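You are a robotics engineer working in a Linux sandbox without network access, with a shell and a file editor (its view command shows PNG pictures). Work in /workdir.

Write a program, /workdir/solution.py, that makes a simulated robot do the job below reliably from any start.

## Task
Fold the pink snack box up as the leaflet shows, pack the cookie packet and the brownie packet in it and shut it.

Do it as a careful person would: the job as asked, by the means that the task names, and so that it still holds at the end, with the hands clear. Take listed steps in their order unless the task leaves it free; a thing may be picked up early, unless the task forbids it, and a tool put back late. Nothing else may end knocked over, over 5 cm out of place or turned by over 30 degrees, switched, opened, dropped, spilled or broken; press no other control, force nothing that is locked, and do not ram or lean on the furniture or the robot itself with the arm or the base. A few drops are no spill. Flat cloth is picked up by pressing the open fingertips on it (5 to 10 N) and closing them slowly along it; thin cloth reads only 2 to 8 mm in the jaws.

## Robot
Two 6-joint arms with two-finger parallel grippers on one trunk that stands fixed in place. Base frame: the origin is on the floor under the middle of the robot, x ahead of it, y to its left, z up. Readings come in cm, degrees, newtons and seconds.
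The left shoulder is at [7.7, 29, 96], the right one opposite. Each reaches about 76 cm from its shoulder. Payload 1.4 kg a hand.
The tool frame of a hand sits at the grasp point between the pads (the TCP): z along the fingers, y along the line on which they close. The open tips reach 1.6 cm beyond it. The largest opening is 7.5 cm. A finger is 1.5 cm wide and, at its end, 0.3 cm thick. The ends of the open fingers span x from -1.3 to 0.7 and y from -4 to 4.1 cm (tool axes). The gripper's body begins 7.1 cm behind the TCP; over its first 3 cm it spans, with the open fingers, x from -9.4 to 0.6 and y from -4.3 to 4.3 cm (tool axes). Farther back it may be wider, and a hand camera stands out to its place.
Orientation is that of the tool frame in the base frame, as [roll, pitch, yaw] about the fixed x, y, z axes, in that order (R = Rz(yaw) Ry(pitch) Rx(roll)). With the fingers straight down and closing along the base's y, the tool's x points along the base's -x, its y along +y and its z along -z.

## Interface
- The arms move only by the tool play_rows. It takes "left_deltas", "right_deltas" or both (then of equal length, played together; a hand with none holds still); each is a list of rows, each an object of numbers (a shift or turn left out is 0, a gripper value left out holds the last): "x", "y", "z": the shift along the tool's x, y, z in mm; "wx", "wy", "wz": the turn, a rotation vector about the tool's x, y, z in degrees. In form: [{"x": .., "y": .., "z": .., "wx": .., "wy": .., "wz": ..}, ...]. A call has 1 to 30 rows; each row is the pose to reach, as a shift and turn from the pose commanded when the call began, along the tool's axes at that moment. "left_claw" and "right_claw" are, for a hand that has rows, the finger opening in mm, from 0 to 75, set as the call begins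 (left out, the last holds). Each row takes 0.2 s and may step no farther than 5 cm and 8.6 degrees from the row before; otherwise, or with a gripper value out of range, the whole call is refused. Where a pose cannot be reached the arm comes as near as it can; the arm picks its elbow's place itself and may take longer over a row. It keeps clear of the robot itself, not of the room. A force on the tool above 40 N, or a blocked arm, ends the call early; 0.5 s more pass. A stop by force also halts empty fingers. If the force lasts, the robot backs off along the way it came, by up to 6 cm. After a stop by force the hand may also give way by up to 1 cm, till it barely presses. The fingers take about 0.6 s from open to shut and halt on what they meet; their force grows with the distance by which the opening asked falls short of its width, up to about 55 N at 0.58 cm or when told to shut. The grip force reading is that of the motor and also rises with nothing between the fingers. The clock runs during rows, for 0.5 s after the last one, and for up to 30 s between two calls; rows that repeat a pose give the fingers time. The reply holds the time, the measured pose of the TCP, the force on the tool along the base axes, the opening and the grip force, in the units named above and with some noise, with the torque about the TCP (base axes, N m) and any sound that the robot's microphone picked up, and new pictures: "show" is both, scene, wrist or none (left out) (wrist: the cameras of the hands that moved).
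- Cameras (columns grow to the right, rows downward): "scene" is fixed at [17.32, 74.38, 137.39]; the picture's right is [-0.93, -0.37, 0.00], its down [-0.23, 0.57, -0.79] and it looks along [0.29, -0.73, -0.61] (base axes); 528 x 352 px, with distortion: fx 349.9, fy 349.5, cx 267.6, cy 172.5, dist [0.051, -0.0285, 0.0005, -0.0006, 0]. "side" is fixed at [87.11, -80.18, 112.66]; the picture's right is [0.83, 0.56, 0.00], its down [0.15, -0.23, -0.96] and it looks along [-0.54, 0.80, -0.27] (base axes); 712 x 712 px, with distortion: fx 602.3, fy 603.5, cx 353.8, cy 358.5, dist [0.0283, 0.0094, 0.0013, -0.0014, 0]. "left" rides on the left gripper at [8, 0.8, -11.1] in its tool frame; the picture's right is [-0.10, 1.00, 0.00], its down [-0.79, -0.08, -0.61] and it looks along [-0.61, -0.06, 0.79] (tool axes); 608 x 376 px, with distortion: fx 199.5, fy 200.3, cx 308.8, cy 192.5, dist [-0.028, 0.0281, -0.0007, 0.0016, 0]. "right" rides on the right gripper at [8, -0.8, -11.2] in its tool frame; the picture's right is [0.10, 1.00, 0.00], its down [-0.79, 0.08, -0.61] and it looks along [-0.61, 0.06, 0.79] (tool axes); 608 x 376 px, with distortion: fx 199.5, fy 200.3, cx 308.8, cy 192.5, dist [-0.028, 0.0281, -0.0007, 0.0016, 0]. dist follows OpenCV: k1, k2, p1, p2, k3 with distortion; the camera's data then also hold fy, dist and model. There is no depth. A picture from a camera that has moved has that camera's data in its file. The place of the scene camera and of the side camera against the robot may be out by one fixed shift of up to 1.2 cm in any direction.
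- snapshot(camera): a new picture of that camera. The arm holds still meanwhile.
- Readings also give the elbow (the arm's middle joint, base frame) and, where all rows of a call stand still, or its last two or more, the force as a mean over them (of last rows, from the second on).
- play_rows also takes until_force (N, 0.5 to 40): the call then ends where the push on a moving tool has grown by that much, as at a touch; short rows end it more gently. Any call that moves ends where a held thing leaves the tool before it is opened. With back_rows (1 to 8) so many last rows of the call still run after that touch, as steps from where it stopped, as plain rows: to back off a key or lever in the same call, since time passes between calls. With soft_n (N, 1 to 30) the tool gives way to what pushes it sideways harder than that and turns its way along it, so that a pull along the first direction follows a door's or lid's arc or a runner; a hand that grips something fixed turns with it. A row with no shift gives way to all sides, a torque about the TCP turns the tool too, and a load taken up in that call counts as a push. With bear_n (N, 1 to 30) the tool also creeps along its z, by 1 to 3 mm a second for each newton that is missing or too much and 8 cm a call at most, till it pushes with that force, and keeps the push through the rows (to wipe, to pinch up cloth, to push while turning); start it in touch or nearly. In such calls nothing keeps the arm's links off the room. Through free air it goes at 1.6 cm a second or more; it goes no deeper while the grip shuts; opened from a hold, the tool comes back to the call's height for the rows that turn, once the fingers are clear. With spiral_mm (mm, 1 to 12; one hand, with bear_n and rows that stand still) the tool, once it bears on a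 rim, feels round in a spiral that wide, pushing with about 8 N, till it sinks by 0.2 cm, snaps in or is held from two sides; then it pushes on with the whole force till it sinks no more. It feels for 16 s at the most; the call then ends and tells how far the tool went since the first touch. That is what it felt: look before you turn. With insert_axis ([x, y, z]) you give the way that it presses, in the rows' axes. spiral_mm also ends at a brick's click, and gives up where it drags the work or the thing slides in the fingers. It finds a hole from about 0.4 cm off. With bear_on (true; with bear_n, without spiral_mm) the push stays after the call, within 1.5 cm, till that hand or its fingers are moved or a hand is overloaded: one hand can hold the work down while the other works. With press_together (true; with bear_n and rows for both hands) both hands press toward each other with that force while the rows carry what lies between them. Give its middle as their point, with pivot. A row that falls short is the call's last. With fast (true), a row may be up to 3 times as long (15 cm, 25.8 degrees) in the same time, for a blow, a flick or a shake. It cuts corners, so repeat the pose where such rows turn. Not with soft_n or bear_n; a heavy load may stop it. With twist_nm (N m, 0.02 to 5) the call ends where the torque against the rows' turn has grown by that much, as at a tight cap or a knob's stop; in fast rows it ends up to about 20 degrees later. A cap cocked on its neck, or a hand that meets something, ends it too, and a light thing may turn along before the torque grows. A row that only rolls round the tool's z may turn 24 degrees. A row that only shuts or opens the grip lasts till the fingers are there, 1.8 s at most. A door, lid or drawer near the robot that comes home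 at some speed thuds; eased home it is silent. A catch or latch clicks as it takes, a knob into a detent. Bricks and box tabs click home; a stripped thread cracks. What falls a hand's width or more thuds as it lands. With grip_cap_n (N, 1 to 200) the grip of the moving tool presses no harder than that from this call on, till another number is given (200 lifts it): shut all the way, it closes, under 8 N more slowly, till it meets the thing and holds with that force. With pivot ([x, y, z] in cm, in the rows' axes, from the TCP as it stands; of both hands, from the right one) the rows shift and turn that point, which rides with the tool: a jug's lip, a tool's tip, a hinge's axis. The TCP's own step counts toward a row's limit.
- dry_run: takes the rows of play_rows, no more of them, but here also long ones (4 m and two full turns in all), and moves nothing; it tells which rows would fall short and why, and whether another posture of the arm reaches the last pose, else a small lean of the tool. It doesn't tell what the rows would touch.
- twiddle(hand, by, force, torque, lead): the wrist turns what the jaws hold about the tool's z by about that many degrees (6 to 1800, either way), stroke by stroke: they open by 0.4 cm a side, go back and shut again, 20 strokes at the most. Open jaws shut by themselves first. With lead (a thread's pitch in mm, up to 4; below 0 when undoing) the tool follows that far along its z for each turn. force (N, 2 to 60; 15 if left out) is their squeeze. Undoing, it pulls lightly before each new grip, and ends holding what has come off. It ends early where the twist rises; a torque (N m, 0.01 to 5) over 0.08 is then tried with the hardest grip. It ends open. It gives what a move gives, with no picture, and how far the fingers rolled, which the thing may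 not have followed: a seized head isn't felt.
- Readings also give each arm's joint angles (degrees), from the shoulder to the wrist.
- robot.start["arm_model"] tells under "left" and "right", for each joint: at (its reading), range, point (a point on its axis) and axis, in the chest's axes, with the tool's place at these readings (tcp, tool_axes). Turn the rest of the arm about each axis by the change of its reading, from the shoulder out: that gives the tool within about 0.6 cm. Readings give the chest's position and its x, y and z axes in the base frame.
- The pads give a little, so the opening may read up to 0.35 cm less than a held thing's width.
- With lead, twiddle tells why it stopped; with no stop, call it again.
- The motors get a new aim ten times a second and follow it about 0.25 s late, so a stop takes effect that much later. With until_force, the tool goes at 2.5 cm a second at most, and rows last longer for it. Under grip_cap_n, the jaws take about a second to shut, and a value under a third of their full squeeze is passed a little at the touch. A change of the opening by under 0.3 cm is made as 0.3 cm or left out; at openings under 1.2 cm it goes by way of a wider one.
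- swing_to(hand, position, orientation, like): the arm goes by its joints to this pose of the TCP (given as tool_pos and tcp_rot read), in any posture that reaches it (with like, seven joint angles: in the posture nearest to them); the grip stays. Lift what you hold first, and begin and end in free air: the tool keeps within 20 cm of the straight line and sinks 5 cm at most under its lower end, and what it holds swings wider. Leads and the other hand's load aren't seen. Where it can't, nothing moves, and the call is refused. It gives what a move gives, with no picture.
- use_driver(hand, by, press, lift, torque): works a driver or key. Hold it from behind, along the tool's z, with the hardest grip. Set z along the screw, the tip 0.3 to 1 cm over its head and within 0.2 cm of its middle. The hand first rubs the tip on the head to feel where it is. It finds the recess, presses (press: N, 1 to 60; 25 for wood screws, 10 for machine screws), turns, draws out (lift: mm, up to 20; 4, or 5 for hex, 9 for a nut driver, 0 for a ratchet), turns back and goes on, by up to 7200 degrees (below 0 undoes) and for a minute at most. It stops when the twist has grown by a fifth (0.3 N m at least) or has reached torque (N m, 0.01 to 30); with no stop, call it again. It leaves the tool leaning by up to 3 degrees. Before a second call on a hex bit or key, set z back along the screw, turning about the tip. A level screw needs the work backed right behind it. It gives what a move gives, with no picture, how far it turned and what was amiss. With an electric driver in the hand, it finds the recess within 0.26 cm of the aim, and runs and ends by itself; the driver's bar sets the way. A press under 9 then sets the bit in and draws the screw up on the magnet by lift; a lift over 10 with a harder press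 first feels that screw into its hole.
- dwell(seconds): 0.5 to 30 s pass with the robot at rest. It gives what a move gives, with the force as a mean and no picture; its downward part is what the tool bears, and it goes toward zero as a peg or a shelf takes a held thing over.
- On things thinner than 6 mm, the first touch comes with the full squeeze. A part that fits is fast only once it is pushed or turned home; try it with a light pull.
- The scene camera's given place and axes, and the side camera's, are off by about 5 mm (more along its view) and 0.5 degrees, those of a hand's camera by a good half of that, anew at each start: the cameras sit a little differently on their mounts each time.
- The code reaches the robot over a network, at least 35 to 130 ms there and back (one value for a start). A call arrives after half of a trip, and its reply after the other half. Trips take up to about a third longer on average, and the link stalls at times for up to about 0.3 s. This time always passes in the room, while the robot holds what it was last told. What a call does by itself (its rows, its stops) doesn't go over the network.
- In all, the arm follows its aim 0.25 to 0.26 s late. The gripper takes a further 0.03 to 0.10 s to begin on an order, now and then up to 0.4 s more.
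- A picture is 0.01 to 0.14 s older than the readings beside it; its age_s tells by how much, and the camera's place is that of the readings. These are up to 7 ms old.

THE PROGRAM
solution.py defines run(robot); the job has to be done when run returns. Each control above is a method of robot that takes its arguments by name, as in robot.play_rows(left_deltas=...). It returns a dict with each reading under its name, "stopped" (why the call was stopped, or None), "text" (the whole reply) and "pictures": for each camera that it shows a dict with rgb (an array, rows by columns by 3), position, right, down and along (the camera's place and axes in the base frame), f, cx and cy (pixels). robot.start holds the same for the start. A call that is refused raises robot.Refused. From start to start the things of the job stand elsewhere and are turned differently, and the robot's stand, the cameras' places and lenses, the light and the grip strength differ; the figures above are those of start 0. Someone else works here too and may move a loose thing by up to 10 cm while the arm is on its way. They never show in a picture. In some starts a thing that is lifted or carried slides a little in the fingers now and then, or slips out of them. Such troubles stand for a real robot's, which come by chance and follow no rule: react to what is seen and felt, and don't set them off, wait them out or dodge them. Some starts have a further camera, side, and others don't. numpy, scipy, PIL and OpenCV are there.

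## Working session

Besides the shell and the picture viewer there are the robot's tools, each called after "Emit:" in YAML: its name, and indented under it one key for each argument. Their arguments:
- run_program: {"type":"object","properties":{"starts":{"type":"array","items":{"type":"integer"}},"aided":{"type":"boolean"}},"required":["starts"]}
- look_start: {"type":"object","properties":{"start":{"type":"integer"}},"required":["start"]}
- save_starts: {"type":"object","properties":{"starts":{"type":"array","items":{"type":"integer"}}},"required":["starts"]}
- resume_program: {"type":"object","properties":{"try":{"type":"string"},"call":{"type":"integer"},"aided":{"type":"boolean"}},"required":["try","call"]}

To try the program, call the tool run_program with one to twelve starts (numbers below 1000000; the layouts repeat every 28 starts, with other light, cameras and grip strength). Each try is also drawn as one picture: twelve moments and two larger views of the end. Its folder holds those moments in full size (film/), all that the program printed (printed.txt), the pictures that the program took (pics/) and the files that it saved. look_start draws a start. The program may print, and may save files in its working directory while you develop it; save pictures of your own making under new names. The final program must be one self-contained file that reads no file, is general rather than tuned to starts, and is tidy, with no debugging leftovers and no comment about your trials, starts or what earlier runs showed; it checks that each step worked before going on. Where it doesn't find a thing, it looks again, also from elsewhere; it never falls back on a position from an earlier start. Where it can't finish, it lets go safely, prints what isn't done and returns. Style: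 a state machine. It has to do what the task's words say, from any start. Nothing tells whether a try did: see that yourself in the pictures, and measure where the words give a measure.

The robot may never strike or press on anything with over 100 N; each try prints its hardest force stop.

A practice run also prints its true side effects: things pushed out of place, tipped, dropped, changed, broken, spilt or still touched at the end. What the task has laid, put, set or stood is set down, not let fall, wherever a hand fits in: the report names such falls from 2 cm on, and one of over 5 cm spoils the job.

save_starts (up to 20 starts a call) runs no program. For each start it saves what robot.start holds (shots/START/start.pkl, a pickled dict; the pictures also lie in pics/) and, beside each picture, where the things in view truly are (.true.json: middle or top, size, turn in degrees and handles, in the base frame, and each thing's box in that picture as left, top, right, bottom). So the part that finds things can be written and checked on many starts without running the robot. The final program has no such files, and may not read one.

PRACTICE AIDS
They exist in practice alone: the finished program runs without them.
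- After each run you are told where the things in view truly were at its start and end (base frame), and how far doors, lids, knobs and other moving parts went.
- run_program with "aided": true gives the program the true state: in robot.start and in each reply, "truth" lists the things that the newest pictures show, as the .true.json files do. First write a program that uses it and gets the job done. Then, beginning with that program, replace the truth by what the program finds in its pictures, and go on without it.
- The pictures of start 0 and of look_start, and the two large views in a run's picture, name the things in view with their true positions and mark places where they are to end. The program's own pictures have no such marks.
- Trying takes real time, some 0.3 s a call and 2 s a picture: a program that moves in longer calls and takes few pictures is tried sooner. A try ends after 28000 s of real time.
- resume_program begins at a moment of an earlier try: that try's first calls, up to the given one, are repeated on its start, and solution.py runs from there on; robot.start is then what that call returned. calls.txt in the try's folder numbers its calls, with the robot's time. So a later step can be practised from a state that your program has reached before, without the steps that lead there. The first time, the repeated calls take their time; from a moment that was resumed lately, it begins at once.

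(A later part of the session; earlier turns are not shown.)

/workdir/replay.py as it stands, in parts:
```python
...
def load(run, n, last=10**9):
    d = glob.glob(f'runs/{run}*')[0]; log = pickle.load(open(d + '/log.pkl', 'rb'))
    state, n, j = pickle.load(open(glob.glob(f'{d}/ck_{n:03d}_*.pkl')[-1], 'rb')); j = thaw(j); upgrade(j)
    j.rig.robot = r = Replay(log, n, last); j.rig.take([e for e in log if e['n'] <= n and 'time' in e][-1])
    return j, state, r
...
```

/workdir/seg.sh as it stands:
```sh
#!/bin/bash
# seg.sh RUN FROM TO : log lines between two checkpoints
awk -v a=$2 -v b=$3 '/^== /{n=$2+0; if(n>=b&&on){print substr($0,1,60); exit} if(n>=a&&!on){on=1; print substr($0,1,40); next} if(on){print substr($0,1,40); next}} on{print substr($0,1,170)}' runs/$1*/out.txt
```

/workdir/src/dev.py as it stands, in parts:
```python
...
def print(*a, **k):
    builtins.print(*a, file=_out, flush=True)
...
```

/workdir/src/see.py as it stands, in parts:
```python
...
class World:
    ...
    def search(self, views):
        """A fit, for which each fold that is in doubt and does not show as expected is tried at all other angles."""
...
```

```bash
cd /workdir; ./seg.sh 040_start113 128 227 | cut -c1-200
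```

```text
== 128 t380 c122 -> hand_over F=86 B=79 
 plan plan_grip l cost 1.3 worst 0/3 1.3 strain 0.0 ball 62 gap 0.4 other [  6  13 137  33  55 100]
130 look  l 0.96 n156 d -0.2,-0.4,-1.1 ebR=-27 
133 round l -5.0,-6.3,4.2 F -0,-0,-0 w 2.59 box=38.0,21.8,-91
134 shut l -5.0,-6.4,4.1 F -0,-0,0 w 0.24 
135 look  l 0.84 n107 d -0.2,-0.4,-1.1  
== 139 t400 c127 -> fold_ears F=87 B=79 
 plan fold_ear r cost 11.5 worst 0/30 5.2 strain 0.0 ball 49 gap -0.7 wingR [40 68 47 45 91 87]
room [ 38  21 -92] 8.3 [ 40  23 -80] 64.4 [  40   22 -104] 4.3 [ 46  25 -92] 78.6 [ 37  31 -88] 19.2 [ 46  25 -76] 257.7 [  40   20 -116] 16.5 [  46   24 -104] 6.1 [ 39  
142 carried l -5.2,-6.0,4.4 F 0,0,-2 w 0.24 F=85 B=80 box=40.8,22.6,-102,t1,z76.3
144 look  l 0.83 n105 d -0.3,-0.5,-1.5 ebR=-27 
146 look  r 0.91 n134 d -0.2,-0.4,-1.2  
148 swept r 4.8,5.1,2.7 F -0,0,-0 w 0.0 F=86 B=76 ebR=158 oR=0 box=40.7,22.6,-102
152 look  r 0.83 n168 d -0.2,-0.3,-1.2  
152 rest r 13.9,1.9,11.6 F -0,-0,-0 w 0.0 B=75 ebR=92 box=40.8,22.6,-102
154 look  r 0.87 n202 d -0.2,-0.3,-1.4  
156 swept r 4.5,-4.8,2.5 F 0,-0,0 w 0.0 efR=169
160 look  r 0.89 n151 d -0.1,-0.4,-1.1  
160 rest r 12.5,-3.9,12.1 F -0,0,-1 w 0.0 efR=98
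== 161 t491 c184 -> square_back F=86 B=7
164 squared r 6.1,5.9,11.6 F -0,-1,-0 w 0.0 B=92 lid=4
165 left r 6.0,9.5,10.8 F -0,0,1 w 0.0 lid=1
== 165 t507 c189 -> fold_side F=86 B=92 
way [  41.   22. -103.] -> [ 39.  14. -92.] 11.0 2.0
side Roll(flap='innerR', place=0, tilt=22, camera=-1, lean=22) 50
167 look  r 0.87 n171 d -0.1,-0.3,-1.3 ebR=91 
169 carried l -4.6,-6.2,4.6 F -0,-1,-1 w 0.24 F=89 oL=10 box=41.4,22.8,-97,t10,z77.9
170 under r 17.5,0.3,-2.7 F -0,-0,0 w 0.0 oR=1 box=41.4,22.9,-97,t10,z77.9
171 carried l -5.1,-5.8,4.8 F 1,-0,-3 w 0.24 F=84 oR=12 tR=7 iR=6 oL=1 box=41.7,22.9,-101,t2,z76.4
173 outer r 9.8,0.1,9.8 F -2,-0,-0 w 0.0 F=85 oR=79 box=41.7,23.0,-101,t1,z76.2
174 carried l -5.3,-5.3,4.5 F 0,0,-1 w 0.24 F=90 tR=6 iR=5 box=41.8,23.0,-102,t1,z76.3
177 look  l+r 0.81 n265 d -0.1,-0.4,-0.7  
179 carried l -5.0,-5.4,4.8 F 1,-0,-3 w 0.24 F=87 B=91 oR=83 tR=5 iR=4 box=39.9,14.6,-90,t3,z76.5
182 look  l+r 0.75 n256 d -0.3,-0.5,-1.8  
183 carried l -5.1,-5.9,4.1 F 0,0,-1 w 0.24 F=92 oR=84 tR=4 box=39.9,14.7,-91,t1,z76.3
185 roll 25 r 7.2,-0.7,9.6 F -2,1,-1 w 2.48 oR=91 tR=16 iR=13 box=39.9,14.7,-91
186 roll 50 r 5.3,-0.6,8.6 F -1,1,-2 w 4.19 lid=0 ebR=93 tR=41 iR=14 box=39.9,14.7,-90
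187 roll 75 r 4.2,-0.5,6.8 F 0,1,-2 w 5.28 ebR=92 oR=90 tR=64 iR=16
188 roll 100 r 4.4,-0.4,4.9 F 1,1,-3 w 5.58 tR=66 iR=41
189 roll 122 r 5.5,-0.3,3.3 F 1,-0,-2 w 4.69 oR=89 tR=72 iR=63
190 roll 140 r 6.4,-0.3,2.6 F 2,0,-2 w 3.61 efR=96 tR=73 iR=79
191 shut r 8.1,-0.2,2.6 F 0,0,0 w 0.89 efR=90 ebR=90 oR=90 tR=69 iR=111
== 191 t556 c203 -> lock_side F=92 B=91 
192 lock 25 r 8.1,-0.2,2.6 F 0,0,0 w 0.85 
193 lock 6 r 8.1,-0.5,2.1 F -0,1,-12 w 0.85 
194 lock 25 r 8.1,-0.2,2.3 F -1,2,-3 w 0.85 
195 lock 25 r 7.8,0.0,2.7 F 1,0,0 w 1.78 B=90 oR=89 tR=64 iR=103 wR=0
196 carried l -5.2,-5.6,4.2 F 1,0,-4 w 0.26 box=40.1,14.7,-91,t2,z76.3
196 carried r 8.2,-0.4,4.4 F -0,0,-1 w 1.78 
198 lock 200 r 8.1,0.1,2.9 F -0,0,-1 w 0.84 oR=90 iR=116 box=40.2,14.7,-91,t1,z76.3
199 lock 10 r 8.3,-0.4,0.4 F 1,-1,-11 w 0.92 tR=66 iR=114 box=40.4,14.7,-92
200 lock 25 r 8.2,-0.0,0.7 F 1,-1,4 w 0.87 
201 lock 25 r 7.8,0.4,2.9 F 0,-0,-0 w 1.78 oR=89 tR=63 iR=104 box=40.4,14.6,-92
202 carried l -5.2,-5.3,4.1 F 1,0,-2 w 0.24 F=88 tR=62 iR=103 box=40.5,14.7,-92,t1,z76.3
202 carried r 8.2,-0.0,4.6 F -0,0,-1 w 1.8 
204 lock 200 r 7.9,0.3,3.0 F -0,0,-1 w 0.82 F=89 oR=90 tR=65 iR=115 box=40.5,14.7,-92
205 lock 4 r 8.1,-0.3,0.8 F 1,-1,-5 w 0.96 tR=69 iR=111
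206 lock 25 r 8.0,-0.0,1.0 F 1,-1,3 w 0.89 
207 lock 25 r 7.7,-0.1,2.5 F 1,0,1 w 1.81 oR=89 tR=60 iR=107 box=40.4,14.6,-92
208 carried l -5.2,-5.0,4.6 F 2,0,-5 w 0.26 F=92 iR=108 box=40.4,14.6,-92,t3,z76.5
208 carried r 8.1,-0.6,3.9 F -0,-0,0 w 1.81 
210 lock 200 r 8.1,0.1,2.5 F 0,-0,0 w 0.82 oR=90 iR=119 box=40.5,14.5,-92,t2,z76.4
211 lock 8 r 8.2,-0.4,0.7 F 1,-1,-10 w 0.97 tR=61 box=40.7,14.6,-93
212 lock 25 r 8.1,0.0,0.9 F 1,-1,3 w 0.89 
213 lock 25 r 7.9,0.2,2.7 F 0,-0,-0 w 1.8 iR=109 box=40.8,14.5,-92
214 carried l -5.2,-4.6,4.3 F 1,-0,-2 w 0.24 F=90 oR=89 tR=59 iR=107 box=40.9,14.5,-93,t2,z76.3
214 carried r 8.2,-0.3,4.4 F -0,0,-1 w 1.81 
216 lock 200 r 8.0,0.2,2.9 F -0,0,-1 w 0.84 F=91 oR=90 tR=62 iR=117 box=40.9,14.6,-93
217 lock 14 r 8.4,-0.6,0.1 F 2,-2,-16 w 0.92 tR=70 iR=110
The tabs of a side wall do not click home
218 lock 200 r 5.8,-0.1,2.1 F 0,-1,2 w 3.55 oR=87 tR=52 iR=99 box=40.8,14.6,-94
219 lock 200 r 5.0,-0.2,4.9 F -1,0,0 w 5.55 F=92 B=89 efR=89 oR=73 tR=39 iR=70 box=40.6,14.6,-94
220 lock 200 r 6.6,-0.3,6.9 F 1,-2,5 w 5.19 oR=70 tR=8 iR=94 oL=4 box=40.5,13.7,-94,t4,z76.8
== 222 t613 c204 -> give_up F=92 efR=89 
Not done: the walls are not folded up and locked; the cookie packet is not in the box; the brownie packet is not in the box; the lid is not shut
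== 227 t624 c204 -> None F=54 tR=25 iR=70 efL=94 ebL=92 wL=-
```

```bash
cd /workdir; ./seg.sh 040_start121 179 243 | cut -c1-200; ./seg.sh 040_start130 153 219 | grep -E "roll|shut|lock|outer"
```

```text
== 179 t537 c184 -> square_back F=87 B=7
182 squared r 6.1,5.8,11.6 F -1,-1,-0 w 0.0 B=92 lid=5 box=37.5,11.7,-98
183 left r 6.1,9.6,10.6 F -0,0,1 w 0.0 lid=1
== 183 t552 c189 -> fold_side F=87 B=92 
way [ 39.  11. -99.] -> [ 39.  11. -99.] 0.2 0.2
side Roll(flap='innerR', place=0, tilt=22, camera=-1, lean=22) 50
185 look  r 0.95 n169 d 1.0,-0.6,-1.3 efL=94/101 
187 carried l -5.0,-6.2,4.4 F 1,0,-1 w 0.25 F=86 efL=100 oL=10 tL=0 box=37.5,11.7,-99,t10,z77.6
188 under r 17.7,0.0,-2.7 F -3,0,-1 w 0.0 F=87 box=37.6,11.7,-99,t10,z77.6
189 carried l -5.0,-5.9,4.7 F 1,-0,-3 w 0.25 F=84 oR=12 tR=6 iR=6 oL=1 box=38.0,11.8,-98,t2,z76.4
191 outer r 11.7,0.0,8.9 F -5,-0,-1 w 0.0 F=85 oR=66 tR=7 wR=5 box=38.0,12.1,-98
192 carried l -5.4,-5.5,4.4 F 1,0,-1 w 0.25 F=90 box=38.1,12.2,-98
195 look  l+r 0.83 n293 d 1.1,-0.7,-1.3 efL=94/100 
197 carried l -5.4,-5.9,4.6 F 2,0,-2 w 0.25 F=91 ebR=93 wR=6 box=37.8,12.4,-98
200 look  l+r 0.83 n295 d 1.1,-0.7,-0.8 efL=94/100 
201 roll 25 r 11.2,-0.5,8.9 F -9,1,-5 w 2.45 B=77 tR=15 iR=13 wR=46 box=37.8,12.5,-98
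202 roll 50 r 6.1,-0.3,8.3 F -2,0,-2 w 4.19 lid=-1 efR=97 ebR=94 oR=91 tR=39 wR=18
203 roll 75 r 5.0,-0.3,6.5 F -1,0,-2 w 5.27 B=79 ebR=100 tR=70
204 roll 100 r 5.0,-0.3,5.2 F -0,1,-4 w 5.55 B=80 ebR=98 tR=63 iR=45
205 roll 122 r 5.5,-0.1,3.3 F 1,-0,-2 w 4.68 B=81 efR=95 ebR=93 oR=90 tR=64 iR=72
206 roll 140 r 6.4,-0.1,2.5 F 2,-0,-2 w 3.6 efR=94 ebR=89 oR=88 tR=65 iR=87
207 shut r 8.1,-0.1,2.6 F -0,0,-0 w 1.15 F=90 B=82 efR=90 ebR=90 oR=90 iR=111 box=37.8,12.4,-98
== 207 t603 c210 -> lock_side F=90 B=82 
208 lock 200 r 8.2,-0.1,2.6 F -0,0,-0 w 0.84 B=83 iR=115
209 lock 6 r 8.4,-0.4,0.6 F 1,-1,-6 w 0.93 tR=69 iR=111 box=37.8,12.3,-98
210 lock 25 r 8.3,-0.2,0.7 F 1,-0,4 w 0.87 
211 lock 25 r 8.1,-0.3,2.2 F 1,0,1 w 1.8 B=84 ebR=89 oR=89 tR=59 iR=109 box=37.8,12.1,-98
212 carried l -4.9,-5.8,4.7 F 1,0,-3 w 0.25 F=92 ebR=90 box=37.8,12.1,-98,t1,z76.3
212 carried r 8.6,-0.9,3.6 F 0,0,1 w 1.8 
214 lock 200 r 8.5,-0.2,2.2 F -0,-0,1 w 0.84 B=83 oR=90 tR=60 iR=120 box=38.1,11.9,-99,t1,z76.2
215 lock 10 r 8.8,-0.3,0.9 F 1,-1,-13 w 0.93 B=84 tR=61 iR=119 box=38.1,11.9,-99
216 lock 25 r 8.6,-0.2,1.1 F -0,-0,2 w 0.87 iR=118
217 lock 25 r 8.2,0.2,2.5 F 0,-1,1 w 1.8 oR=89 tR=56 iR=110 box=38.2,11.9,-99
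218 carried l -4.8,-5.5,4.5 F 0,0,-1 w 0.25 F=88 ebR=89 tR=57 box=38.2,11.9,-100,t1,z76.2
218 carried r 8.7,-0.3,3.9 F -0,-0,0 w 1.8 
220 lock 200 r 8.5,0.1,2.5 F -0,-0,0 w 0.81 ebR=90 oR=90 tR=61 iR=119 box=38.3,11.9,-100
221 lock 4 r 8.6,-0.1,1.1 F 0,-1,-6 w 0.93 tR=64 iR=116 box=38.2,11.9,-100
222 lock 25 r 8.5,-0.0,1.2 F -0,-0,2 w 0.87 
223 lock 25 r 8.1,-0.1,2.4 F 0,0,1 w 1.8 ebR=89 oR=89 tR=56 iR=111
224 carried l -4.9,-5.0,4.9 F 2,0,-5 w 0.25 F=92 ebR=90 iR=112 box=38.3,11.9,-100,t3,z76.4
224 carried r 8.6,-0.5,3.8 F 0,-0,0 w 1.8 
226 lock 200 r 8.5,0.1,2.3 F -0,-0,1 w 0.81 oR=90 tR=57 iR=122 box=38.4,11.9,-100,t2,z76.3
227 lock 8 r 8.6,-0.1,0.5 F 1,-1,-8 w 0.96 tR=60 iR=119 box=38.7,11.9,-101
228 lock 25 r 8.5,0.1,0.7 F 1,-1,4 w 0.9 
229 lock 25 r 8.1,0.4,2.6 F 0,-1,0 w 1.8 tR=59 iR=108 box=38.7,11.9,-100
230 carried l -5.0,-4.6,4.6 F 0,-0,-1 w 0.25 F=90 oR=89 tR=58 iR=109 box=38.9,11.9,-101,t1,z76.3
230 carried r 8.6,-0.0,4.2 F -0,-0,-0 w 1.8 
232 lock 200 r 8.2,0.5,2.7 F -0,-1,0 w 0.84 oR=90 tR=61 iR=119 box=39.0,12.0,-101
233 lock 14 r 8.7,0.0,0.6 F 1,-2,-17 w 0.93 tR=68 iR=112
The tabs of a side wall do not click home
234 lock 200 r 6.0,0.0,1.8 F 0,-1,4 w 3.56 ebR=89 oR=88 tR=51 iR=100 box=39.0,11.9,-102
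235 lock 200 r 5.2,0.1,4.9 F -1,-0,0 w 5.55 ebR=88 oR=74 tR=36 iR=72 box=38.9,11.9,-102
236 lock 200 r 6.8,0.0,7.1 F 1,-1,5 w 5.21 F=91 oR=70 tR=7 iR=94 oL=5 box=38.6,11.1,-102,t5,z77.0
== 238 t661 c211 -> give_up F=90 B=84 ef
Not done: the walls are not folded up and locked; the cookie packet is not in the box; the brownie packet is not in the box; the lid is not shut
== 243 t672 c212 -> None efR=90 oR=51 tR=24 iR=71 wR=18 efL=
166 outer r 9.7,0.4,9.7 F -1,0,0 w 0.0 F=84 oR=80 tR=7 iR=6 box=39.2,21.8,-91
178 roll 25 r 7.2,-0.4,9.8 F -3,1,-2 w 2.5 F=90 oR=91 tR=14 iR=12 box=39.9,13.2,-93
179 roll 50 r 5.2,-0.2,8.6 F -1,1,-2 w 4.17 B=88 ebR=93 tR=42 iR=14
180 roll 75 r 4.1,-0.2,6.6 F 0,0,-1 w 5.26 ebR=92 oR=90 tR=70 iR=13
181 roll 100 r 4.5,-0.1,4.7 F 1,0,-2 w 5.58 oR=87 tR=96 iR=14
182 roll 122 r 5.6,-0.0,2.9 F 2,-1,-0 w 4.72 efR=91 ebR=91 oR=88 tR=98 iR=40
183 roll 140 r 6.6,-0.1,2.0 F 2,-1,0 w 3.63 efR=90 ebR=90 oR=89 iR=58
184 shut r 7.5,-0.1,2.7 F 1,0,0 w 1.99 tR=96 iR=64 box=39.8,13.2,-94
== 184 t505 c159 -> lock_side F=90 B=88 
185 lock 200 r 8.0,-0.1,3.0 F 0,1,-1 w 0.86 B=87 oR=90 tR=70 iR=110 box=39.9,13.2,-93
186 lock 6 r 8.1,-0.4,0.6 F 1,-1,-6 w 0.94 B=88 tR=85 iR=95 box=39.9,13.1,-94
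187 lock 30 r 8.0,-0.2,0.7 F 1,-1,5 w 0.9 
188 lock 200 r 8.2,-0.0,2.1 F -0,1,-0 w 2.57 iR=94
189 lock 200 r 8.2,-0.1,2.4 F -0,1,0 w 0.86 iR=95 box=39.7,12.9,-94,t1,z76.3
201 outer l -9.5,-0.7,10.2 F 2,1,-2 w 0.0 iR=94 oL=76 tL=8 iL=7 box=39.8,11.8,-95,t1,z76.3
204 roll 25 l -7.0,-1.6,9.7 F 2,1,-2 w 2.5 oL=90 tL=16 iL=13 box=39.8,11.8,-95,t1,z76.2
205 roll 50 l -5.1,-1.6,8.8 F 1,1,-3 w 4.17 tL=41 iL=14
206 roll 75 l -4.2,-1.6,6.8 F -0,0,-2 w 5.3 tL=68 iL=12
207 roll 100 l -4.6,-1.6,5.0 F -0,1,-4 w 5.58 oL=85 tL=94 iL=13
208 roll 122 l -5.4,-1.5,3.5 F -1,0,-3 w 4.6 ebL=90 oL=87 tL=92 iL=38
209 roll 140 l -6.1,-1.4,2.8 F -1,1,-3 w 3.67 efL=90 oL=88 tL=98 iL=43 box=39.9,11.9,-95
210 shut l -7.8,-1.3,2.6 F -0,1,-1 w 1.95 oL=90 tL=93 iL=68
== 210 t554 c170 -> lock_side F=90 efR=9
211 lock 200 l -8.1,-1.4,2.7 F -0,1,-2 w 0.86 tL=72 iL=108
212 lock 6 l -8.1,-1.6,1.3 F -1,-1,-7 w 0.94 tL=84 iL=97
213 lock 30 l -8.1,-1.5,1.5 F -1,-0,3 w 0.9 
214 lock 200 l -8.1,-1.2,2.2 F -0,0,-1 w 2.57 tL=83 iL=96
215 lock 200 l -8.1,-1.1,2.3 F -1,-1,3 w 0.86 tL=84 iL=97
```

```bash
cd /workdir; cat src/dev.py; cat src/model.py
```

```text
import pickle, os, builtins, glob, json
from PIL import Image
np.set_printoptions(precision=2, suppress=True, linewidth=160)
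REAL = 'runs' in os.getcwd()
_out = open("out.txt", "w") if REAL else None
def print(*a, **k):
    builtins.print(*a, file=_out, flush=True)
TRUE = {'front wall':'front','back wall':'back','right front ear':'ear_fR','left front ear':'ear_fL','right back ear':'ear_bR','left back ear':'ear_bL','right outer wall':'outerR','left outer wall':'outerL','right wall top':'topR','left wall top':'topL','right inner wall':'innerR','left inner wall':'innerL','lid':'lid','right lid wing':'wingR','left lid wing':'wingL','tuck flap':'tuck'}
def truth_of(rep):
    out = {}
    for t in rep.get('truth') or []:
        n = t['name']
        out['box' if n == 'pink snack box' else TRUE.get(n[15:], n)] = t
    return out
SHORT = lambda k: k.replace('ear_', 'e').replace('outer', 'o').replace('inner', 'i').replace('top', 't').replace('wing', 'w').replace('front', 'F').replace('back', 'B')
_last = {}
def tline(rep, full=False):
    t = truth_of(rep); b = t.get('box'); now = {SHORT(k): round(t[k]['now']) for k in HINGES if k in t}
    for n in SNACKS:
        p = t.get(n + ' packet')
        if p: now[n[:2]] = f"{p['centre'][0]},{p['centre'][1]},{p['centre'][2]},{p['yaw']:.0f}" + (f",t{p['tilt']}" if p['tilt'] else '')
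    if b: now['box'] = f"{b['centre'][0]},{b['centre'][1]},{b['yaw']:.0f}" + (f",t{b['tilt']},z{b['centre'][2]}" if b['tilt'] else '')
    out = ' '.join(f'{k}={v}' for k, v in now.items() if (v != 0 if full else v != _last.get(k, 0)))
    _last.update(now); return out
class Spy:
    def __init__(s, robot): s.robot = robot; s.start = robot.start; s.log = [dict(robot.start, call='start', n=0)]; s.n = 0; s.rig = None
    def __getattr__(s, name):
        if name.startswith('__'): raise AttributeError(name)
        if name == 'Refused': return s.robot.Refused
        def f(**k):
            r = getattr(s.robot, name)(**k); s.n += 1
            e = dict(r, call=name, n=s.n, wall=time.time())
            if s.rig:
                e['cmd'] = {h: a.command.copy() for h, a in s.rig.arms.items()}; e['x'] = s.rig.world.x.copy(); e['P'] = s.rig.world.P.astype('f4') if name == 'snapshot' else None
                if name == 'snapshot': e['balls'] = s.rig.balls()
            s.log.append(e)
            if r.get('stopped'): print(s.n, 'STOP', r['stopped'])
            for l in r['text'].split('\n'):
                if ('sound' in l or 'heard' in l or 'click' in l or 'thud' in l or 'short' in l) : print(s.n, '  >>', l[:150])
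            return r
        return f
def brief(g, h, tag='', at=None):
    if not REAL: return
    a = g.arms[h]; B = g.world.box(); at = a.goal.at if at is None else at; f = lambda v, n: ','.join(f'{x:.{n}f}' for x in v)
    print(g.robot.n, tag, h[0], f(apply(inv(B) @ a.pose(), at), 1), 'F', f(B[:3, :3].T @ a.force(), 0), 'w', round(a.opening, 2), tline(g.reply))
def use_truth(g, spread=2.0):
    for k, t in truth_of(g.reply).items():
        if k in HINGES: g.world.expect(spread if abs(t['now']) > 0.5 else 0.3, **{k: t['now']})
def report(g, fit, views, tag=''):
    if not REAL: return
    W = g.world; t = truth_of(g.robot.log[-1]); b = t.get('box')
    for v in views: Image.fromarray(overlay(W, v, 1)).save(f'o{g.robot.n:03d}_{v.name}.jpg', quality=90)
    err = ' '.join(f"{SHORT(k)}={W.angle(k):.0f}" + (f"/{t[k]['now']:.0f}" if k in t else '') for k in HINGES if W.doubt(k) > 0.4 and (abs(W.angle(k) - t[k]['now']) > 2.5 if k in t else abs(W.angle(k)) > 3))
    x = W.x[W.PLACE]
    print(g.robot.n, 'look', tag, '+'.join(v.name[0] for v in views), f"{fit['share']:.2f} n{fit['seen'].sum():.0f}", (f"d {x[0]-b['centre'][0]:.1f},{x[1]-b['centre'][1]:.1f},{(x[2]-b['yaw']+180)%360-180:.1f}" if b else f'{x}'), err, f'tip {W.x[40]:.0f}/{b["tilt"] if b else 0}' if W.x[40] > 1 else '')
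def explain(j, side, cost, poses, other):
    import sys
    poses = [(*p, other)[:4] for p in poses]; tr = [j.rig.trouble(side, *p) for p in poses]; n = int(np.argmax(tr)); T, w, F, other = poses[n]; who = sys._getframe(1)
    while who.f_code.co_name in ('choose', 'plan_push', 'pusher', '<lambda>', 'make_room', 'plan'): who = who.f_back
    if any(a.supposed is not None for a in j.rig.arms.values()) or max(tr) < (1.0 if REAL else float(os.environ.get('TR', 1.2))) or (who.f_code.co_name in ('plan_ear', 'place_blank', 'shove_blank') and cost > 3.9): return
    gaps = j.rig.gaps(side, T, w, F, other); i = np.maximum(ROOM - gaps, 0).argmax(); S_ = T; T = as_step(T).T; b = arm_balls(side, T, w); pg = panel_gaps(F, b)[:, i]
    what = NAMES[pg.argmin()] if pg.min() < gaps[i] + 0.01 else 'table' if b[i, 2] - b[i, 3] - j.world.x[36] < gaps[i] + 0.01 else 'shelf' if b[i, 0] < 25 else 'other'
    print(' plan', who.f_code.co_name, side[0], f'cost {cost:.1f} worst {n}/{len(poses)} {tr[n]:.1f} strain {j.rig.arms[side].strain(S_):.1f} ball {i} gap {gaps[i]:.1f} {what}', solve_arm(side, T)[0].round().astype(int))
def spotted(j, name, view, T, share):
    if not REAL: return
    p = truth_of(j.rig.robot.log[-1]).get(name + ' packet'); im = view.rgb.copy()
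    cv2.polylines(im, [view.project(j.world.camera(view), apply(T, np.c_[SNACK_OUTLINE, [0] * 4])).round().astype(np.int32)], True, (0, 255, 0))
    Image.fromarray(im).save(f's{j.rig.robot.n:03d}_{name}.jpg', quality=90)
    print(j.rig.robot.n, 'spot', name, view.name[0], f'{share:.2f}', *((T[:3, 3] - p['centre']).round(1), round((math.degrees(math.atan2(T[1, 0], T[0, 0])) - p['yaw'] + 90) % 180 - 90)) if p else [T[:3, 3]])
def upgrade(j):
    j.__dict__.setdefault('locked', []); j.__dict__.setdefault('packed', {}); j.__dict__.setdefault('visits', collections.Counter()); j.cargo = j.cargo if isinstance(j.__dict__.get('cargo'), Cargo) else None
    for a in j.rig.arms.values(): a.supposed = None
def mapped(j):
    tb = j.rig.table; print('edge', tb.edge)
    if not REAL: return
    im = np.zeros(tb.bare.shape + (3,), np.uint8); im[tb.bare] = (0, 120, 200); im[tb.to_board < 0] = (0, 200, 0); im[tb.to_tall < 0] = (220, 0, 0); im[int(tb.edge - 10), ::2] = 255
    im = cv2.resize(im[::-1, ::-1], None, fx=2, fy=2, interpolation=0); t = {k: v for e in j.rig.robot.log for k, v in truth_of(e).items()}
    polys = [apply(j.world.box(), np.c_[o, [0] * len(o)]) for o in OUTLINE] + [apply(T, np.c_[SNACK_OUTLINE, [0] * 4]) for T in j.snacks.values()]
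    if 'snack board' in t: polys.append(apply(pose(rot(UP, t['snack board']['yaw']), t['snack board']['centre']), [(-8.5, -7, 0), (8.5, -7, 0), (8.5, 7, 0), (-8.5, 7, 0)]))
    for P in polys: cv2.polylines(im, [np.round(np.c_[(69.5 - P[:, 1]) * 2, (99.5 - P[:, 0]) * 2]).astype(np.int32)], True, (255, 200, 220))
    Image.fromarray(im).save(f'map{start_no()}.png')
def start_no():
    return int(re.findall(r'start(\d+)', os.getcwd())[-1]) if REAL else int(os.environ.get('ST', 21))
import re
VAR = lambda: start_no() // 28
def key_of(rep): return f"{start_no()}_{rep['time']:.1f}_{rep['left_tool_pos'][0]:.1f}_{rep['right_tool_pos'][1]:.1f}"
def run(robot):
    s = Spy(robot); state = 'begin'
    if robot.start['time'] <= 1: job = Job(s)
    else:
        found = []
        for f in glob.glob(f'/workdir/runs/*start{start_no()}*/ck_*.key'):
            k = json.load(open(f)); found.append((abs(k['time'] - robot.start['time']) + sum(np.abs(np.subtract(k[n], robot.start[n])).sum() for n in ('left_tool_pos', 'right_tool_pos')), f))
        d, f = min(found); print('resume', f, round(d, 2))
        state, s.n, job = pickle.load(open(f[:-4] + '.pkl', 'rb')); job = thaw(job); upgrade(job); job.rig.robot = s; job.rig.take(robot.start)
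        state = RESUME_AS or state
    s.rig = g = job.rig
    try:
        while state and state != STOP_AT:
            state = job.advance(state)
            if 'time' not in s.log[-1]: g.take(s.dwell(seconds=0.5))
            last = s.log[-1]; print(f"== {s.n} t{last['time']:.0f} c{time.process_time():.0f} ->", state, tline(last, True) if REAL else '')
            if REAL:
                g.robot = None; reply, g.reply = g.reply, None
                pickle.dump((state, s.n, freeze(job)), open(f'ck_{s.n:03d}_{state}.pkl', 'wb')); g.robot, g.reply = s, reply
                json.dump({'time': last['time'], **{n: list(map(float, last[n])) for n in ('left_tool_pos', 'right_tool_pos')}}, open(f'ck_{s.n:03d}_{state}.key', 'w'))
    except Exception:
        import traceback; print(traceback.format_exc())
    finally:
        if REAL: pickle.dump(s.log, open('log.pkl', 'wb'))
def freeze(o, memo=None):
    memo = {} if memo is None else memo
    if type(o).__name__ in ('Job', 'Rig', 'Arm', 'World', 'Step', 'Table'):
        if id(o) not in memo:
            memo[id(o)] = d = {'__class': type(o).__name__}; d.update({k: freeze(v, memo) if k not in ('views', 'sights') else [] for k, v in o.__dict__.items()})
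        return memo[id(o)]
    if type(o).__name__ == 'Cargo': return {'__cargo': {k: freeze(v, memo) for k, v in o._asdict().items()}}
    if isinstance(o, collections.Counter): return o
    if type(o).__name__ == 'Roll': return {'__roll': tuple(o)}
    return {k: freeze(v, memo) for k, v in o.items()} if isinstance(o, dict) else o
def thaw(d, memo=None):
    memo = {} if memo is None else memo
    if isinstance(d, dict) and '__class' in d:
        if id(d) not in memo:
            memo[id(d)] = o = object.__new__(globals()[d['__class']]); o.__dict__.update({k: thaw(v, memo) for k, v in d.items() if k != '__class'})
        return memo[id(d)]
    if isinstance(d, dict) and '__cargo' in d: return Cargo(**thaw(d['__cargo'], memo))
    if isinstance(d, collections.Counter): return d
    if isinstance(d, dict) and '__roll' in d: return Roll(*d['__roll'])
    return {k: thaw(v, memo) for k, v in d.items()} if isinstance(d, dict) else d
STOP_AT = RESUME_AS = None


# ---------------------------------------------------------------- the box
# Box frame: x along the long walls, y toward the lid, z up from the table; cm.
CARD = 0.26
HALF_X, HALF_Y, WALL = 8.83, 6.15, 5.33


def _mirror(points):
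    return [(-x, y) for x, y in points[::-1]]


def _panels():
    """name: (parent, point on the crease, axis of the fold, outline on the flat blank)."""
    arc = [(math.cos(a), -11.48 + math.sin(a)) for a in np.radians([180, 135, 90, 45, 0])]
    tuck = [(7.33, 23.45), (7.33, 26.2), (6.8, 27.4), (5.6, 27.95)]
    P = {'base': (None, (0, 0), (1, 0), [(-8.83, -6.15), (8.83, -6.15), (8.83, 6.15), (-8.83, 6.15)]),
         'front': ('base', (0, -6.15), (-1, 0),
                   [(-8.5, -11.48)] + arc + [(8.5, -11.48), (8.5, -6.15), (-8.5, -6.15)]),
         'back': ('base', (0, 6.15), (1, 0), [(-8.5, 6.15), (8.5, 6.15), (8.5, 11.48), (-8.5, 11.48)]),
         'lid': ('back', (0, 11.48), (1, 0), [(-7.69, 11.48), (7.69, 11.48), (7.69, 23.45), (-7.69, 23.45)]),
         'tuck': ('lid', (0, 23.45), (1, 0), tuck + _mirror(tuck))}
    ear = [(8.5, 6.5), (13.8, 6.5), (14.2, 6.9), (14.2, 9.7), (11.7, 11.08), (8.5, 11.3)]
    inner = [(14.81, -5.95), (19.9, -5.68), (19.9, -4.4), (20.17, -4.2), (20.17, -2.3), (19.9, -2.1)]
    wing = [(7.69, 11.7), (8.5, 11.8), (9.2, 12.2), (10.2, 13.27), (11.25, 14.85), (12.12, 16.75),
            (12.12, 21.25), (7.69, 22.8)]
    for s, sign in (('R', 1), ('L', -1)):
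        for name, parent, x, outline in (
                ('ear_f', 'front', 8.5, [(a, -b) for a, b in ear[::-1]]),
                ('ear_b', 'back', 8.5, ear),
                ('outer', 'base', 8.83, [(8.83, -6.28), (14.14, -6.28), (14.14, 6.28), (8.83, 6.28)]),
                ('top', 'outer' + s, 14.14, [(14.14, -5.98), (14.81, -5.98), (14.81, 5.98), (14.14, 5.98)]),
                ('inner', 'top' + s, 14.81, inner + [(a, -b) for a, b in inner[::-1]]),
                ('wing', 'lid', 7.69, wing)):
            P[name + s] = (parent, (sign * x, 0), (0, -sign), outline if sign > 0 else _mirror(outline))
    return P


PANELS = _panels()
NAMES = list(PANELS)
HINGES = NAMES[1:]
PARENT = [-1] + [NAMES.index(PANELS[n][0]) for n in HINGES]
PIVOT = np.array([[*PANELS[n][1], CARD / 2] for n in NAMES])
AXIS = np.array([[*PANELS[n][2], 0.0] for n in NAMES])
OUTLINE = [np.array(PANELS[n][3], float) for n in NAMES]
CARRIES = np.eye(len(NAMES), dtype=bool)
for _k in range(1, len(NAMES)):
    CARRIES[:, _k] |= CARRIES[:, PARENT[_k]]


def panel_frames(B, angles):
    """For each panel, the map from the flat blank to where the panel is."""
    frames = [B]
    for k in range(1, len(NAMES)):
        R = rot(AXIS[k], angles[k - 1])
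        frames.append(frames[PARENT[k]] @ pose(R, PIVOT[k] - R @ PIVOT[k]))
    return np.array(frames)


def fold_state(**angles):
    return np.array([float(angles.get(n, angles.get(n[:-1], 0.0))) for n in HINGES])


def inside(outline, P):
    a, b = outline, np.roll(outline, -1, 0)
    x, y = P[:, :1], P[:, 1:2]
    crosses = (a[:, 1] > y) != (b[:, 1] > y)
    at = a[:, 0] + (y - a[:, 1]) * (b[:, 0] - a[:, 0]) / (b[:, 1] - a[:, 1] + 1e-12)
    return (crosses & (x < at)).sum(1) % 2 == 1


def _edge_points(spacing=0.45):
    """Points on the panels' rims: panel, place, outward normal, and the panel joined there (-1: cut edge)."""
    rows = []
    slots = [np.array([(x - 0.22, y - 1.2), (x - 0.22, y + 1.2), (x + 0.22, y + 1.2), (x + 0.22, y - 1.2)])
             for x in (-8.13, 8.13) for y in (-3.25, 3.25)]
    for k, outline in list(enumerate(OUTLINE)) + [(0, s) for s in slots]:
        for a, b in zip(outline, np.roll(outline, -1, 0)):
            length = np.linalg.norm(b - a)
            if length < 0.9:
                continue
            n = np.array([b[1] - a[1], a[0] - b[0]]) / length
            for s in np.linspace(0.3, length - 0.3, max(2, int(length / spacing))):
                p = a + (b - a) * s / length
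                joined = [j for j in range(len(NAMES)) if (PARENT[j] == k or PARENT[k] == j)
                          and inside(OUTLINE[j], (p + 0.05 * n)[None])[0]]
                near = any(inside(OUTLINE[j], (p + 0.3 * n)[None])[0] for j in range(len(NAMES)) if j != k)
                if joined and PARENT[k] == joined[0]:
                    continue
                rows.append([k, *p, CARD / 2, *n, 0, joined[0] if joined else -1, near, not any(outline is o for o in OUTLINE)])
    rows = np.array(rows, float)
    return rows[:, 0].astype(int), rows[:, 1:4], rows[:, 4:7], rows[:, 7].astype(int), rows[:, 9] > 0


RIM_PANEL, RIM_POINT, RIM_NORMAL, RIM_JOINED, RIM_SLOT = _edge_points()


def _face_points():
    """Points on the panels' faces, just inside their rims: panel and place."""
    keep = np.nonzero(~RIM_SLOT)[0][::3]
    return RIM_PANEL[keep], RIM_POINT[keep] - 0.3 * RIM_NORMAL[keep]


FACE_PANEL, FACE_POINT = _face_points()


def first_hit(frames, eye, targets):
    """Along the rays from the eye through the targets: the first panel met, and at what share of the way."""
    share = np.full(len(targets), np.inf)
    panel = np.full(len(targets), -1)
    for k, F in enumerate(frames):
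        e = (eye - F[:3, 3]) @ F[:3, :3]
        d = (targets - eye) @ F[:3, :3]
        for z in (0.0, CARD):
            s = (z - e[2]) / np.where(np.abs(d[:, 2]) < 1e-9, 1e-9, d[:, 2])
            P = e[:2] + d[:, :2] * s[:, None]
            i = np.nonzero((s > 0) & (s < share) & (P > OUTLINE[k].min(0)).all(1) & (P < OUTLINE[k].max(0)).all(1))[0]
            i = i[inside(OUTLINE[k], P[i])]
            share[i], panel[i] = s[i], k
    return panel, share


def _fences():
    """For each panel, the lines (normal, offset) of its convex hull, padded to one length."""
    fences = []
    for outline in OUTLINE:
        a = cv2.convexHull(outline.astype(np.float32))[:, 0].astype(float)
        n = (np.roll(a, -1, 0) - a)[:, ::-1] * (1, -1)
        n *= np.sign(((a - a.mean(0)) * n).sum(1))[:, None] / np.linalg.norm(n, axis=1, keepdims=True)
        fences.append(np.resize(np.c_[n, -(a * n).sum(1)], (12, 3)))
    return np.array(fences)


FENCES = _fences()


def panel_gaps(frames, balls):
    """The gap between each panel and each ball; the least one if several sets of frames are given."""
    frames = np.reshape(frames, (-1, len(NAMES), 4, 4))
    P = frames[..., :3, :3].swapaxes(-1, -2) @ (balls[:, :3].T - frames[..., :3, 3:])
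    beside = (FENCES[..., :2] @ P[..., :2, :] + FENCES[..., 2:]).max(-2)
    return np.hypot(np.maximum(beside, 0), P[..., 2, :] - CARD / 2).min(0) - CARD / 2 - balls[:, 3]


# ---------------------------------------------------------------- the packets
SNACKS = ('cookie', 'brownie')
SNACK_OUTLINE = np.array([(-2.6, -5.0), (2.6, -5.0), (2.6, 5.0), (-2.6, 5.0)])
SNACK_BALLS = np.array([(x, y, 0, 1.2) for x in (-1.5, 1.5) for y in (-3.9, -1.3, 1.3, 3.9)])
SNACK_MIDDLE, BOARD, BOARD_HALF = 1.05, 0.6, np.array([8.5, 7.0])


def carried(T, balls):
    return np.c_[apply(T, balls[:, :3]), balls[:, 3]]


# ---------------------------------------------------------------- the hand
FINGER_BALLS, CAMERA_RADIUS, WRIST_RADIUS = 48, 1.7, 3.4


@functools.lru_cache(None)
def hand_balls(opening):
    """Balls (x, y, z, radius in the tool frame) that cover the fingers, the gripper and its camera."""
    balls = []
    for sign in (-1, 1):
        for z, xs, r in ((1.4, (0.4, -0.4), 0.22), (0.7, (0.45, -0.2, -0.8), 0.25), (0.0, (0.5, -0.4, -1.2), 0.28),
                         (-0.8, (0.55, -0.5, -1.6), 0.38), (-1.8, (0.5, -0.8, -2.0), 0.6),
                         (-3.0, (0.3, -1.2, -2.6), 0.85), (-4.4, (0.1, -1.8, -3.7), 1.15),
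                         (-5.8, (0.0, -2.5, -5.0, -7.5), 1.2)):
            balls += [(x, sign * (opening / 2 + r), z, r) for x in xs]
    balls += [(x, y, -7.9, 1.6) for x in (-0.6, -3.1, -5.7, -8.2) for y in (-3.3, -1.1, 1.1, 3.3)]
    balls += [(-4.4, 0, -11, 3.3), (-4.4, 0, -14, WRIST_RADIUS), (-4.4, 0, -16.7, WRIST_RADIUS)]
    balls += [(x, 0, -11.5, 0.8) for x in (0.5, 2.5, 4.5, 6.3)] + [(8.2, 0, -11.4, CAMERA_RADIUS)]
    return np.array(balls)


def arm_balls(side, T, opening):
    """The hand's balls and those of the arm's links, in the base frame."""
    hand = hand_balls(round(float(opening), 1))
    S, E, P, W = solve_arm(side, T)[2]
    links = [(*(W + (P - W) * s), 3.8) for s in (0.5, 1.0)]
    links += [(*(P + (E - P) * s), 3.8) for s in np.linspace(0.15, 1, 7)]
    links += [(*(E + (S - E) * s), 4.5) for s in np.linspace(0.15, 1, 6)]
    return np.vstack([carried(T, hand), links])
```

```bash
cd /workdir; cat > t50.py <<'E'
import pickle, glob, re, sys
TR={'front wall':'F','back wall':'B','right front ear':'efR','right back ear':'ebR','right wall top':'tR','right inner wall':'iR','right outer wall':'oR','lid':'lid','right lid wing':'wR'}
for d in sorted(glob.glob('runs/03[6-9]_start*')+glob.glob('runs/04*_start*')):
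    try: txt=open(d+'/out.txt').read().split('\n')
    except: continue
    st={}; rows=[]; 
    def upd(l):
        for k,v in re.findall(r' (\w+)=(-?\d+)(?= |$)',l): st[k]=int(v)
    out=''; locks=0; fin=False
    for l in txt:
        if ' look ' in l: continue
        upd(l)
        g=lambda *ks:' '.join(f'{k}{st.get(k,0)}' for k in ks)
        if ' squared r' in l: out+=' sq '+g('B')
        if ' left r' in l: out+='>'+str(st.get('B'))+' '+g('ebR','ebL')
        if ' outer r' in l: out+=' |o '+g('oR','B','wR')
        if ' roll 25 r' in l and not fin: out+=' |r25 '+g('F','B','wR')
        if ' roll 100 r' in l and not fin: out+=' |r100 '+g('F','B','tR')
        if re.search(r' lock (6|10|4|8|14) r',l): locks+=1; last=g('F','B','tR')
        if '-> place_box' in l or 'give_up' in l or (locks and '-> fold_side' in l): fin=True; break
    if locks: print(d[5:17].replace('start',''),out,'| n',locks,last)
E
python3 t50.py
```

```text
038_56  sq B92>90 ebR89 ebL91 |o oR79 B86 wR5 |r25 F86 B86 wR5 |r100 F86 B86 tR92 | n 1 F86 B87 tR84
038_58  sq B92>92 ebR95 ebL94 |o oR80 B91 wR1 |r25 F86 B91 wR1 |r100 F86 B90 tR91 | n 1 F86 B88 tR84
038_59  sq B92>88 ebR94 ebL90 |o oR81 B84 wR1 |r25 F88 B84 wR1 |r100 F88 B84 tR84 | n 1 F88 B88 tR83
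038_60  sq B92>92 ebR88 ebL90 |o oR78 B90 wR1 |r25 F88 B90 wR1 |r100 F88 B89 tR95 | n 2 F88 B89 tR85
038_63  sq B92>92 ebR91 ebL92 |o oR79 B90 wR1 |r25 F85 B90 wR1 |r100 F85 B88 tR91 | n 1 F85 B88 tR84
038_67  sq B92>89 ebR90 ebL93 |o oR78 B86 wR1 |r25 F86 B86 wR1 |r100 F86 B86 tR91 | n 3 F87 B87 tR83
038_68  sq B92>86 ebR91 ebL91 |o oR82 B83 wR1 |r25 F83 B83 wR1 |r100 F83 B83 tR82 | n 1 F84 B87 tR80
038_70  sq B92>92 ebR94 ebL94 |o oR80 B90 wR1 |r25 F85 B90 wR1 |r100 F85 B88 tR86 | n 1 F85 B88 tR85
038_73  sq B92>92 ebR94 ebL91 |o oR83 B90 wR1 |r25 F87 B90 wR1 |r100 F87 B89 tR94 | n 1 F88 B89 tR86
038_79  sq B92>92 ebR93 ebL94 |o oR80 B90 wR1 |r25 F85 B88 wR1 |r100 F85 B88 tR89 | n 2 F85 B88 tR82
039_100  sq B92>92 ebR88 ebL95 |o oR78 B91 wR1 |r25 F87 B91 wR1 |r100 F87 B90 tR92 | n 1 F86 B90 tR86
039_102  sq B92>92 ebR88 ebL92 |o oR79 B89 wR1 |r25 F84 B89 wR1 |r100 F84 B88 tR86 | n 1 F85 B88 tR83
039_106  sq B92>88 ebR89 ebL93 |o oR79 B85 wR1 |r25 F87 B85 wR1 |r100 F87 B85 tR94 | n 1 F87 B87 tR84
039_110  sq B92>92 ebR89 ebL94 |o oR77 B90 wR1 |r25 F82 B90 wR1 |r100 F82 B90 tR75 | n 3 F83 B89 tR66
039_111  sq B92>92 ebR94 ebL90 |o oR82 B91 wR1 |r25 F86 B91 wR1 |r100 F86 B89 tR90 | n 1 F86 B89 tR85
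039_90  sq B92>92 ebR92 ebL91 |o oR81 B90 wR1 |r25 F85 B90 wR1 |r100 F85 B89 tR88 | n 2 F85 B89 tR82
039_92  sq B92>92 ebR92 ebL93 |o oR82 B91 wR-3 |r25 F85 B91 wR-3 |r100 F85 B90 tR89 | n 3 F85 B90 tR82
039_94  sq B92>91 ebR92 ebL93 |o oR78 B89 wR1 |r25 F90 B89 wR1 |r100 F90 B88 tR99 | n 1 F90 B88 tR85
039_97  sq B92>92 ebR88 ebL91 |o oR77 B92 wR1 |r25 F90 B91 wR1 |r100 F90 B88 tR90 | n 2 F90 B88 tR86
040_113  sq B92>92 ebR92 ebL92 |o oR79 B92 wR1 |r25 F92 B91 wR1 |r100 F92 B91 tR66 | n 5 F91 B90 tR70
040_117  sq B92>92 ebR91 ebL91 |o oR80 B91 wR1 |r25 F90 B91 wR1 |r100 F89 B90 tR94 | n 3 F88 B89 tR82
040_121  sq B92>92 ebR94 ebL90 |o oR66 B92 wR5 |r25 F91 B77 wR46 |r100 F91 B80 tR63 | n 5 F90 B84 tR68
040_124  sq B92>91 ebR93 ebL96 |o oR81 B88 wR1 |r25 F90 B87 wR1 |r100 F90 B87 tR95 | n 1 F90 B88 tR86
040_127  sq B92>92 ebR91 ebL88 |o oR78 B88 wR1 |r25 F90 B88 wR1 |r100 F90 B88 tR94 | n 3 F88 B88 tR82
040_130  sq B92>91 ebR92 ebL92 |o oR80 B89 wR1 |r25 F90 B89 wR1 |r100 F90 B88 tR96 | n 1 F90 B88 tR85
040_131  sq B92>92 ebR89 ebL95 |o oR65 B91 wR6 |r25 F91 B83 wR5 |r100 F90 B84 tR91 | n 3 F88 B87 tR81
040_132  sq B92>92 ebR93 ebL90 |o oR81 B90 wR1 |r25 F91 B90 wR1 |r100 F92 B87 tR65 | n 1 F91 B88 tR84
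040_133  sq B92>92 ebR90 ebL94 |o oR78 B89 wR1 |r25 F90 B88 wR1 |r100 F90 B88 tR95 | n 1 F89 B88 tR85
040_136  sq B92>90 ebR94 ebL93 |o oR80 B89 wR1 |r25 F91 B89 wR1 |r100 F91 B88 tR94 | n 1 F91 B88 tR86
040_137  sq B92>89 ebR93 ebL93 |o oR80 B86 wR7 |r25 F90 B86 wR7 |r100 F90 B86 tR91 | n 1 F90 B88 tR85
040_138  sq B92>89 ebR87 ebL91 |o oR78 B86 wR1 |r25 F89 B85 wR1 |r100 F88 B85 tR94 | n 1 F88 B88 tR87
```

```bash
cd /workdir; grep -h "^side Roll" runs/03[89]_*/out.txt runs/040_*/out.txt | sort | uniq -c; cat > t51.py <<'E'
import pickle, glob, re, sys
for d in sorted(glob.glob('runs/040_start*')):
    txt=open(d+'/out.txt').read()
    a=int(re.search(r'== (\d+) [^\n]*-> fold_side',txt).group(1)); b=int(re.search(r'== (\d+) [^\n]*-> lock_side',txt).group(1))
    L=pickle.load(open(d+'/log.pkl','rb')); out=[]; last=None
    for e in L[a-1:b+4]:
        t={x['name'][15:]:x for x in e.get('truth') or []}
        if 'back wall' in t:
            v=t['back wall']['now']
            if v!=last: out.append(f"{e['n']-a}:{v}")
            last=v
    print(d[14:],b-a,' '.join(out)); del L
E
python3 t51.py
```

```text
     25 side Roll(flap='innerL', place=-1, tilt=22, camera=-1, lean=22) 50
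      4 side Roll(flap='innerL', place=0, tilt=22, camera=-1, lean=22) 50
      1 side Roll(flap='innerL', place=0, tilt=30, camera=-1, lean=22) 50
      2 side Roll(flap='innerR', place=-1, tilt=22, camera=-1, lean=22) 40
      7 side Roll(flap='innerR', place=-1, tilt=22, camera=-1, lean=22) 50
      1 side Roll(flap='innerR', place=-1, tilt=30, camera=-1, lean=22) 40
      2 side Roll(flap='innerR', place=-1, tilt=30, camera=-1, lean=22) 50
      2 side Roll(flap='innerR', place=0, tilt=22, camera=-1, lean=22) 32
      2 side Roll(flap='innerR', place=0, tilt=22, camera=-1, lean=22) 40
     15 side Roll(flap='innerR', place=0, tilt=22, camera=-1, lean=22) 50
113 26 -1:92.2 4:92.0 6:91.5 14:90.8 22:90.6
117 24 -1:92.2 1:92.1 4:91.2 6:90.6 7:90.5 20:89.9 21:89.6 22:89.5 25:89.3 26:89.2
121 24 -1:92.2 4:92.1 6:91.9 7:91.7 18:77.4 20:79.3 21:79.6 22:80.7 23:81.2 24:82.1 25:82.9 26:83.3
124 24 -1:92.2 0:91.0 3:89.6 4:88.4 6:88.0 14:87.4 22:87.6 25:87.0 26:88.0
127 29 -1:92.2 0:92.1 3:89.9 4:89.1 9:88.6 11:88.4 12:88.3 13:88.1 19:88.0 25:87.9
130 31 -1:92.2 0:91.4 3:90.4 9:89.7 11:89.1 12:88.3 26:87.8 32:87.2 33:88.0
131 26 -1:92.2 0:92.1 4:91.5 5:91.4 6:91.3 8:91.2 19:91.1 20:82.7 23:84.3 24:84.9 25:85.4 26:85.9
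132 26 -1:92.2 0:92.1 4:91.2 6:90.8 7:90.5 9:90.4 14:89.7 21:88.8 22:87.5 23:87.0 24:87.1 26:87.0 28:87.9
133 24 -1:92.2 0:91.5 3:91.4 4:91.2 6:89.0 7:88.7 14:88.3 24:88.2 25:88.1 26:88.2
136 19 -1:92.2 0:90.5 4:90.2 6:88.7 7:88.6 15:88.5 17:88.6 20:88.3
137 24 -1:92.2 0:89.4 3:88.5 4:86.5 6:86.3 7:85.8 14:85.5 21:85.9 22:87.0 25:86.8 26:87.9
138 24 -1:92.2 0:88.6 4:87.4 5:87.2 6:85.8 9:85.3 14:84.8 20:84.7 21:85.0 22:85.8 23:86.0 24:86.1 25:85.9 26:87.6 27:87.7
```

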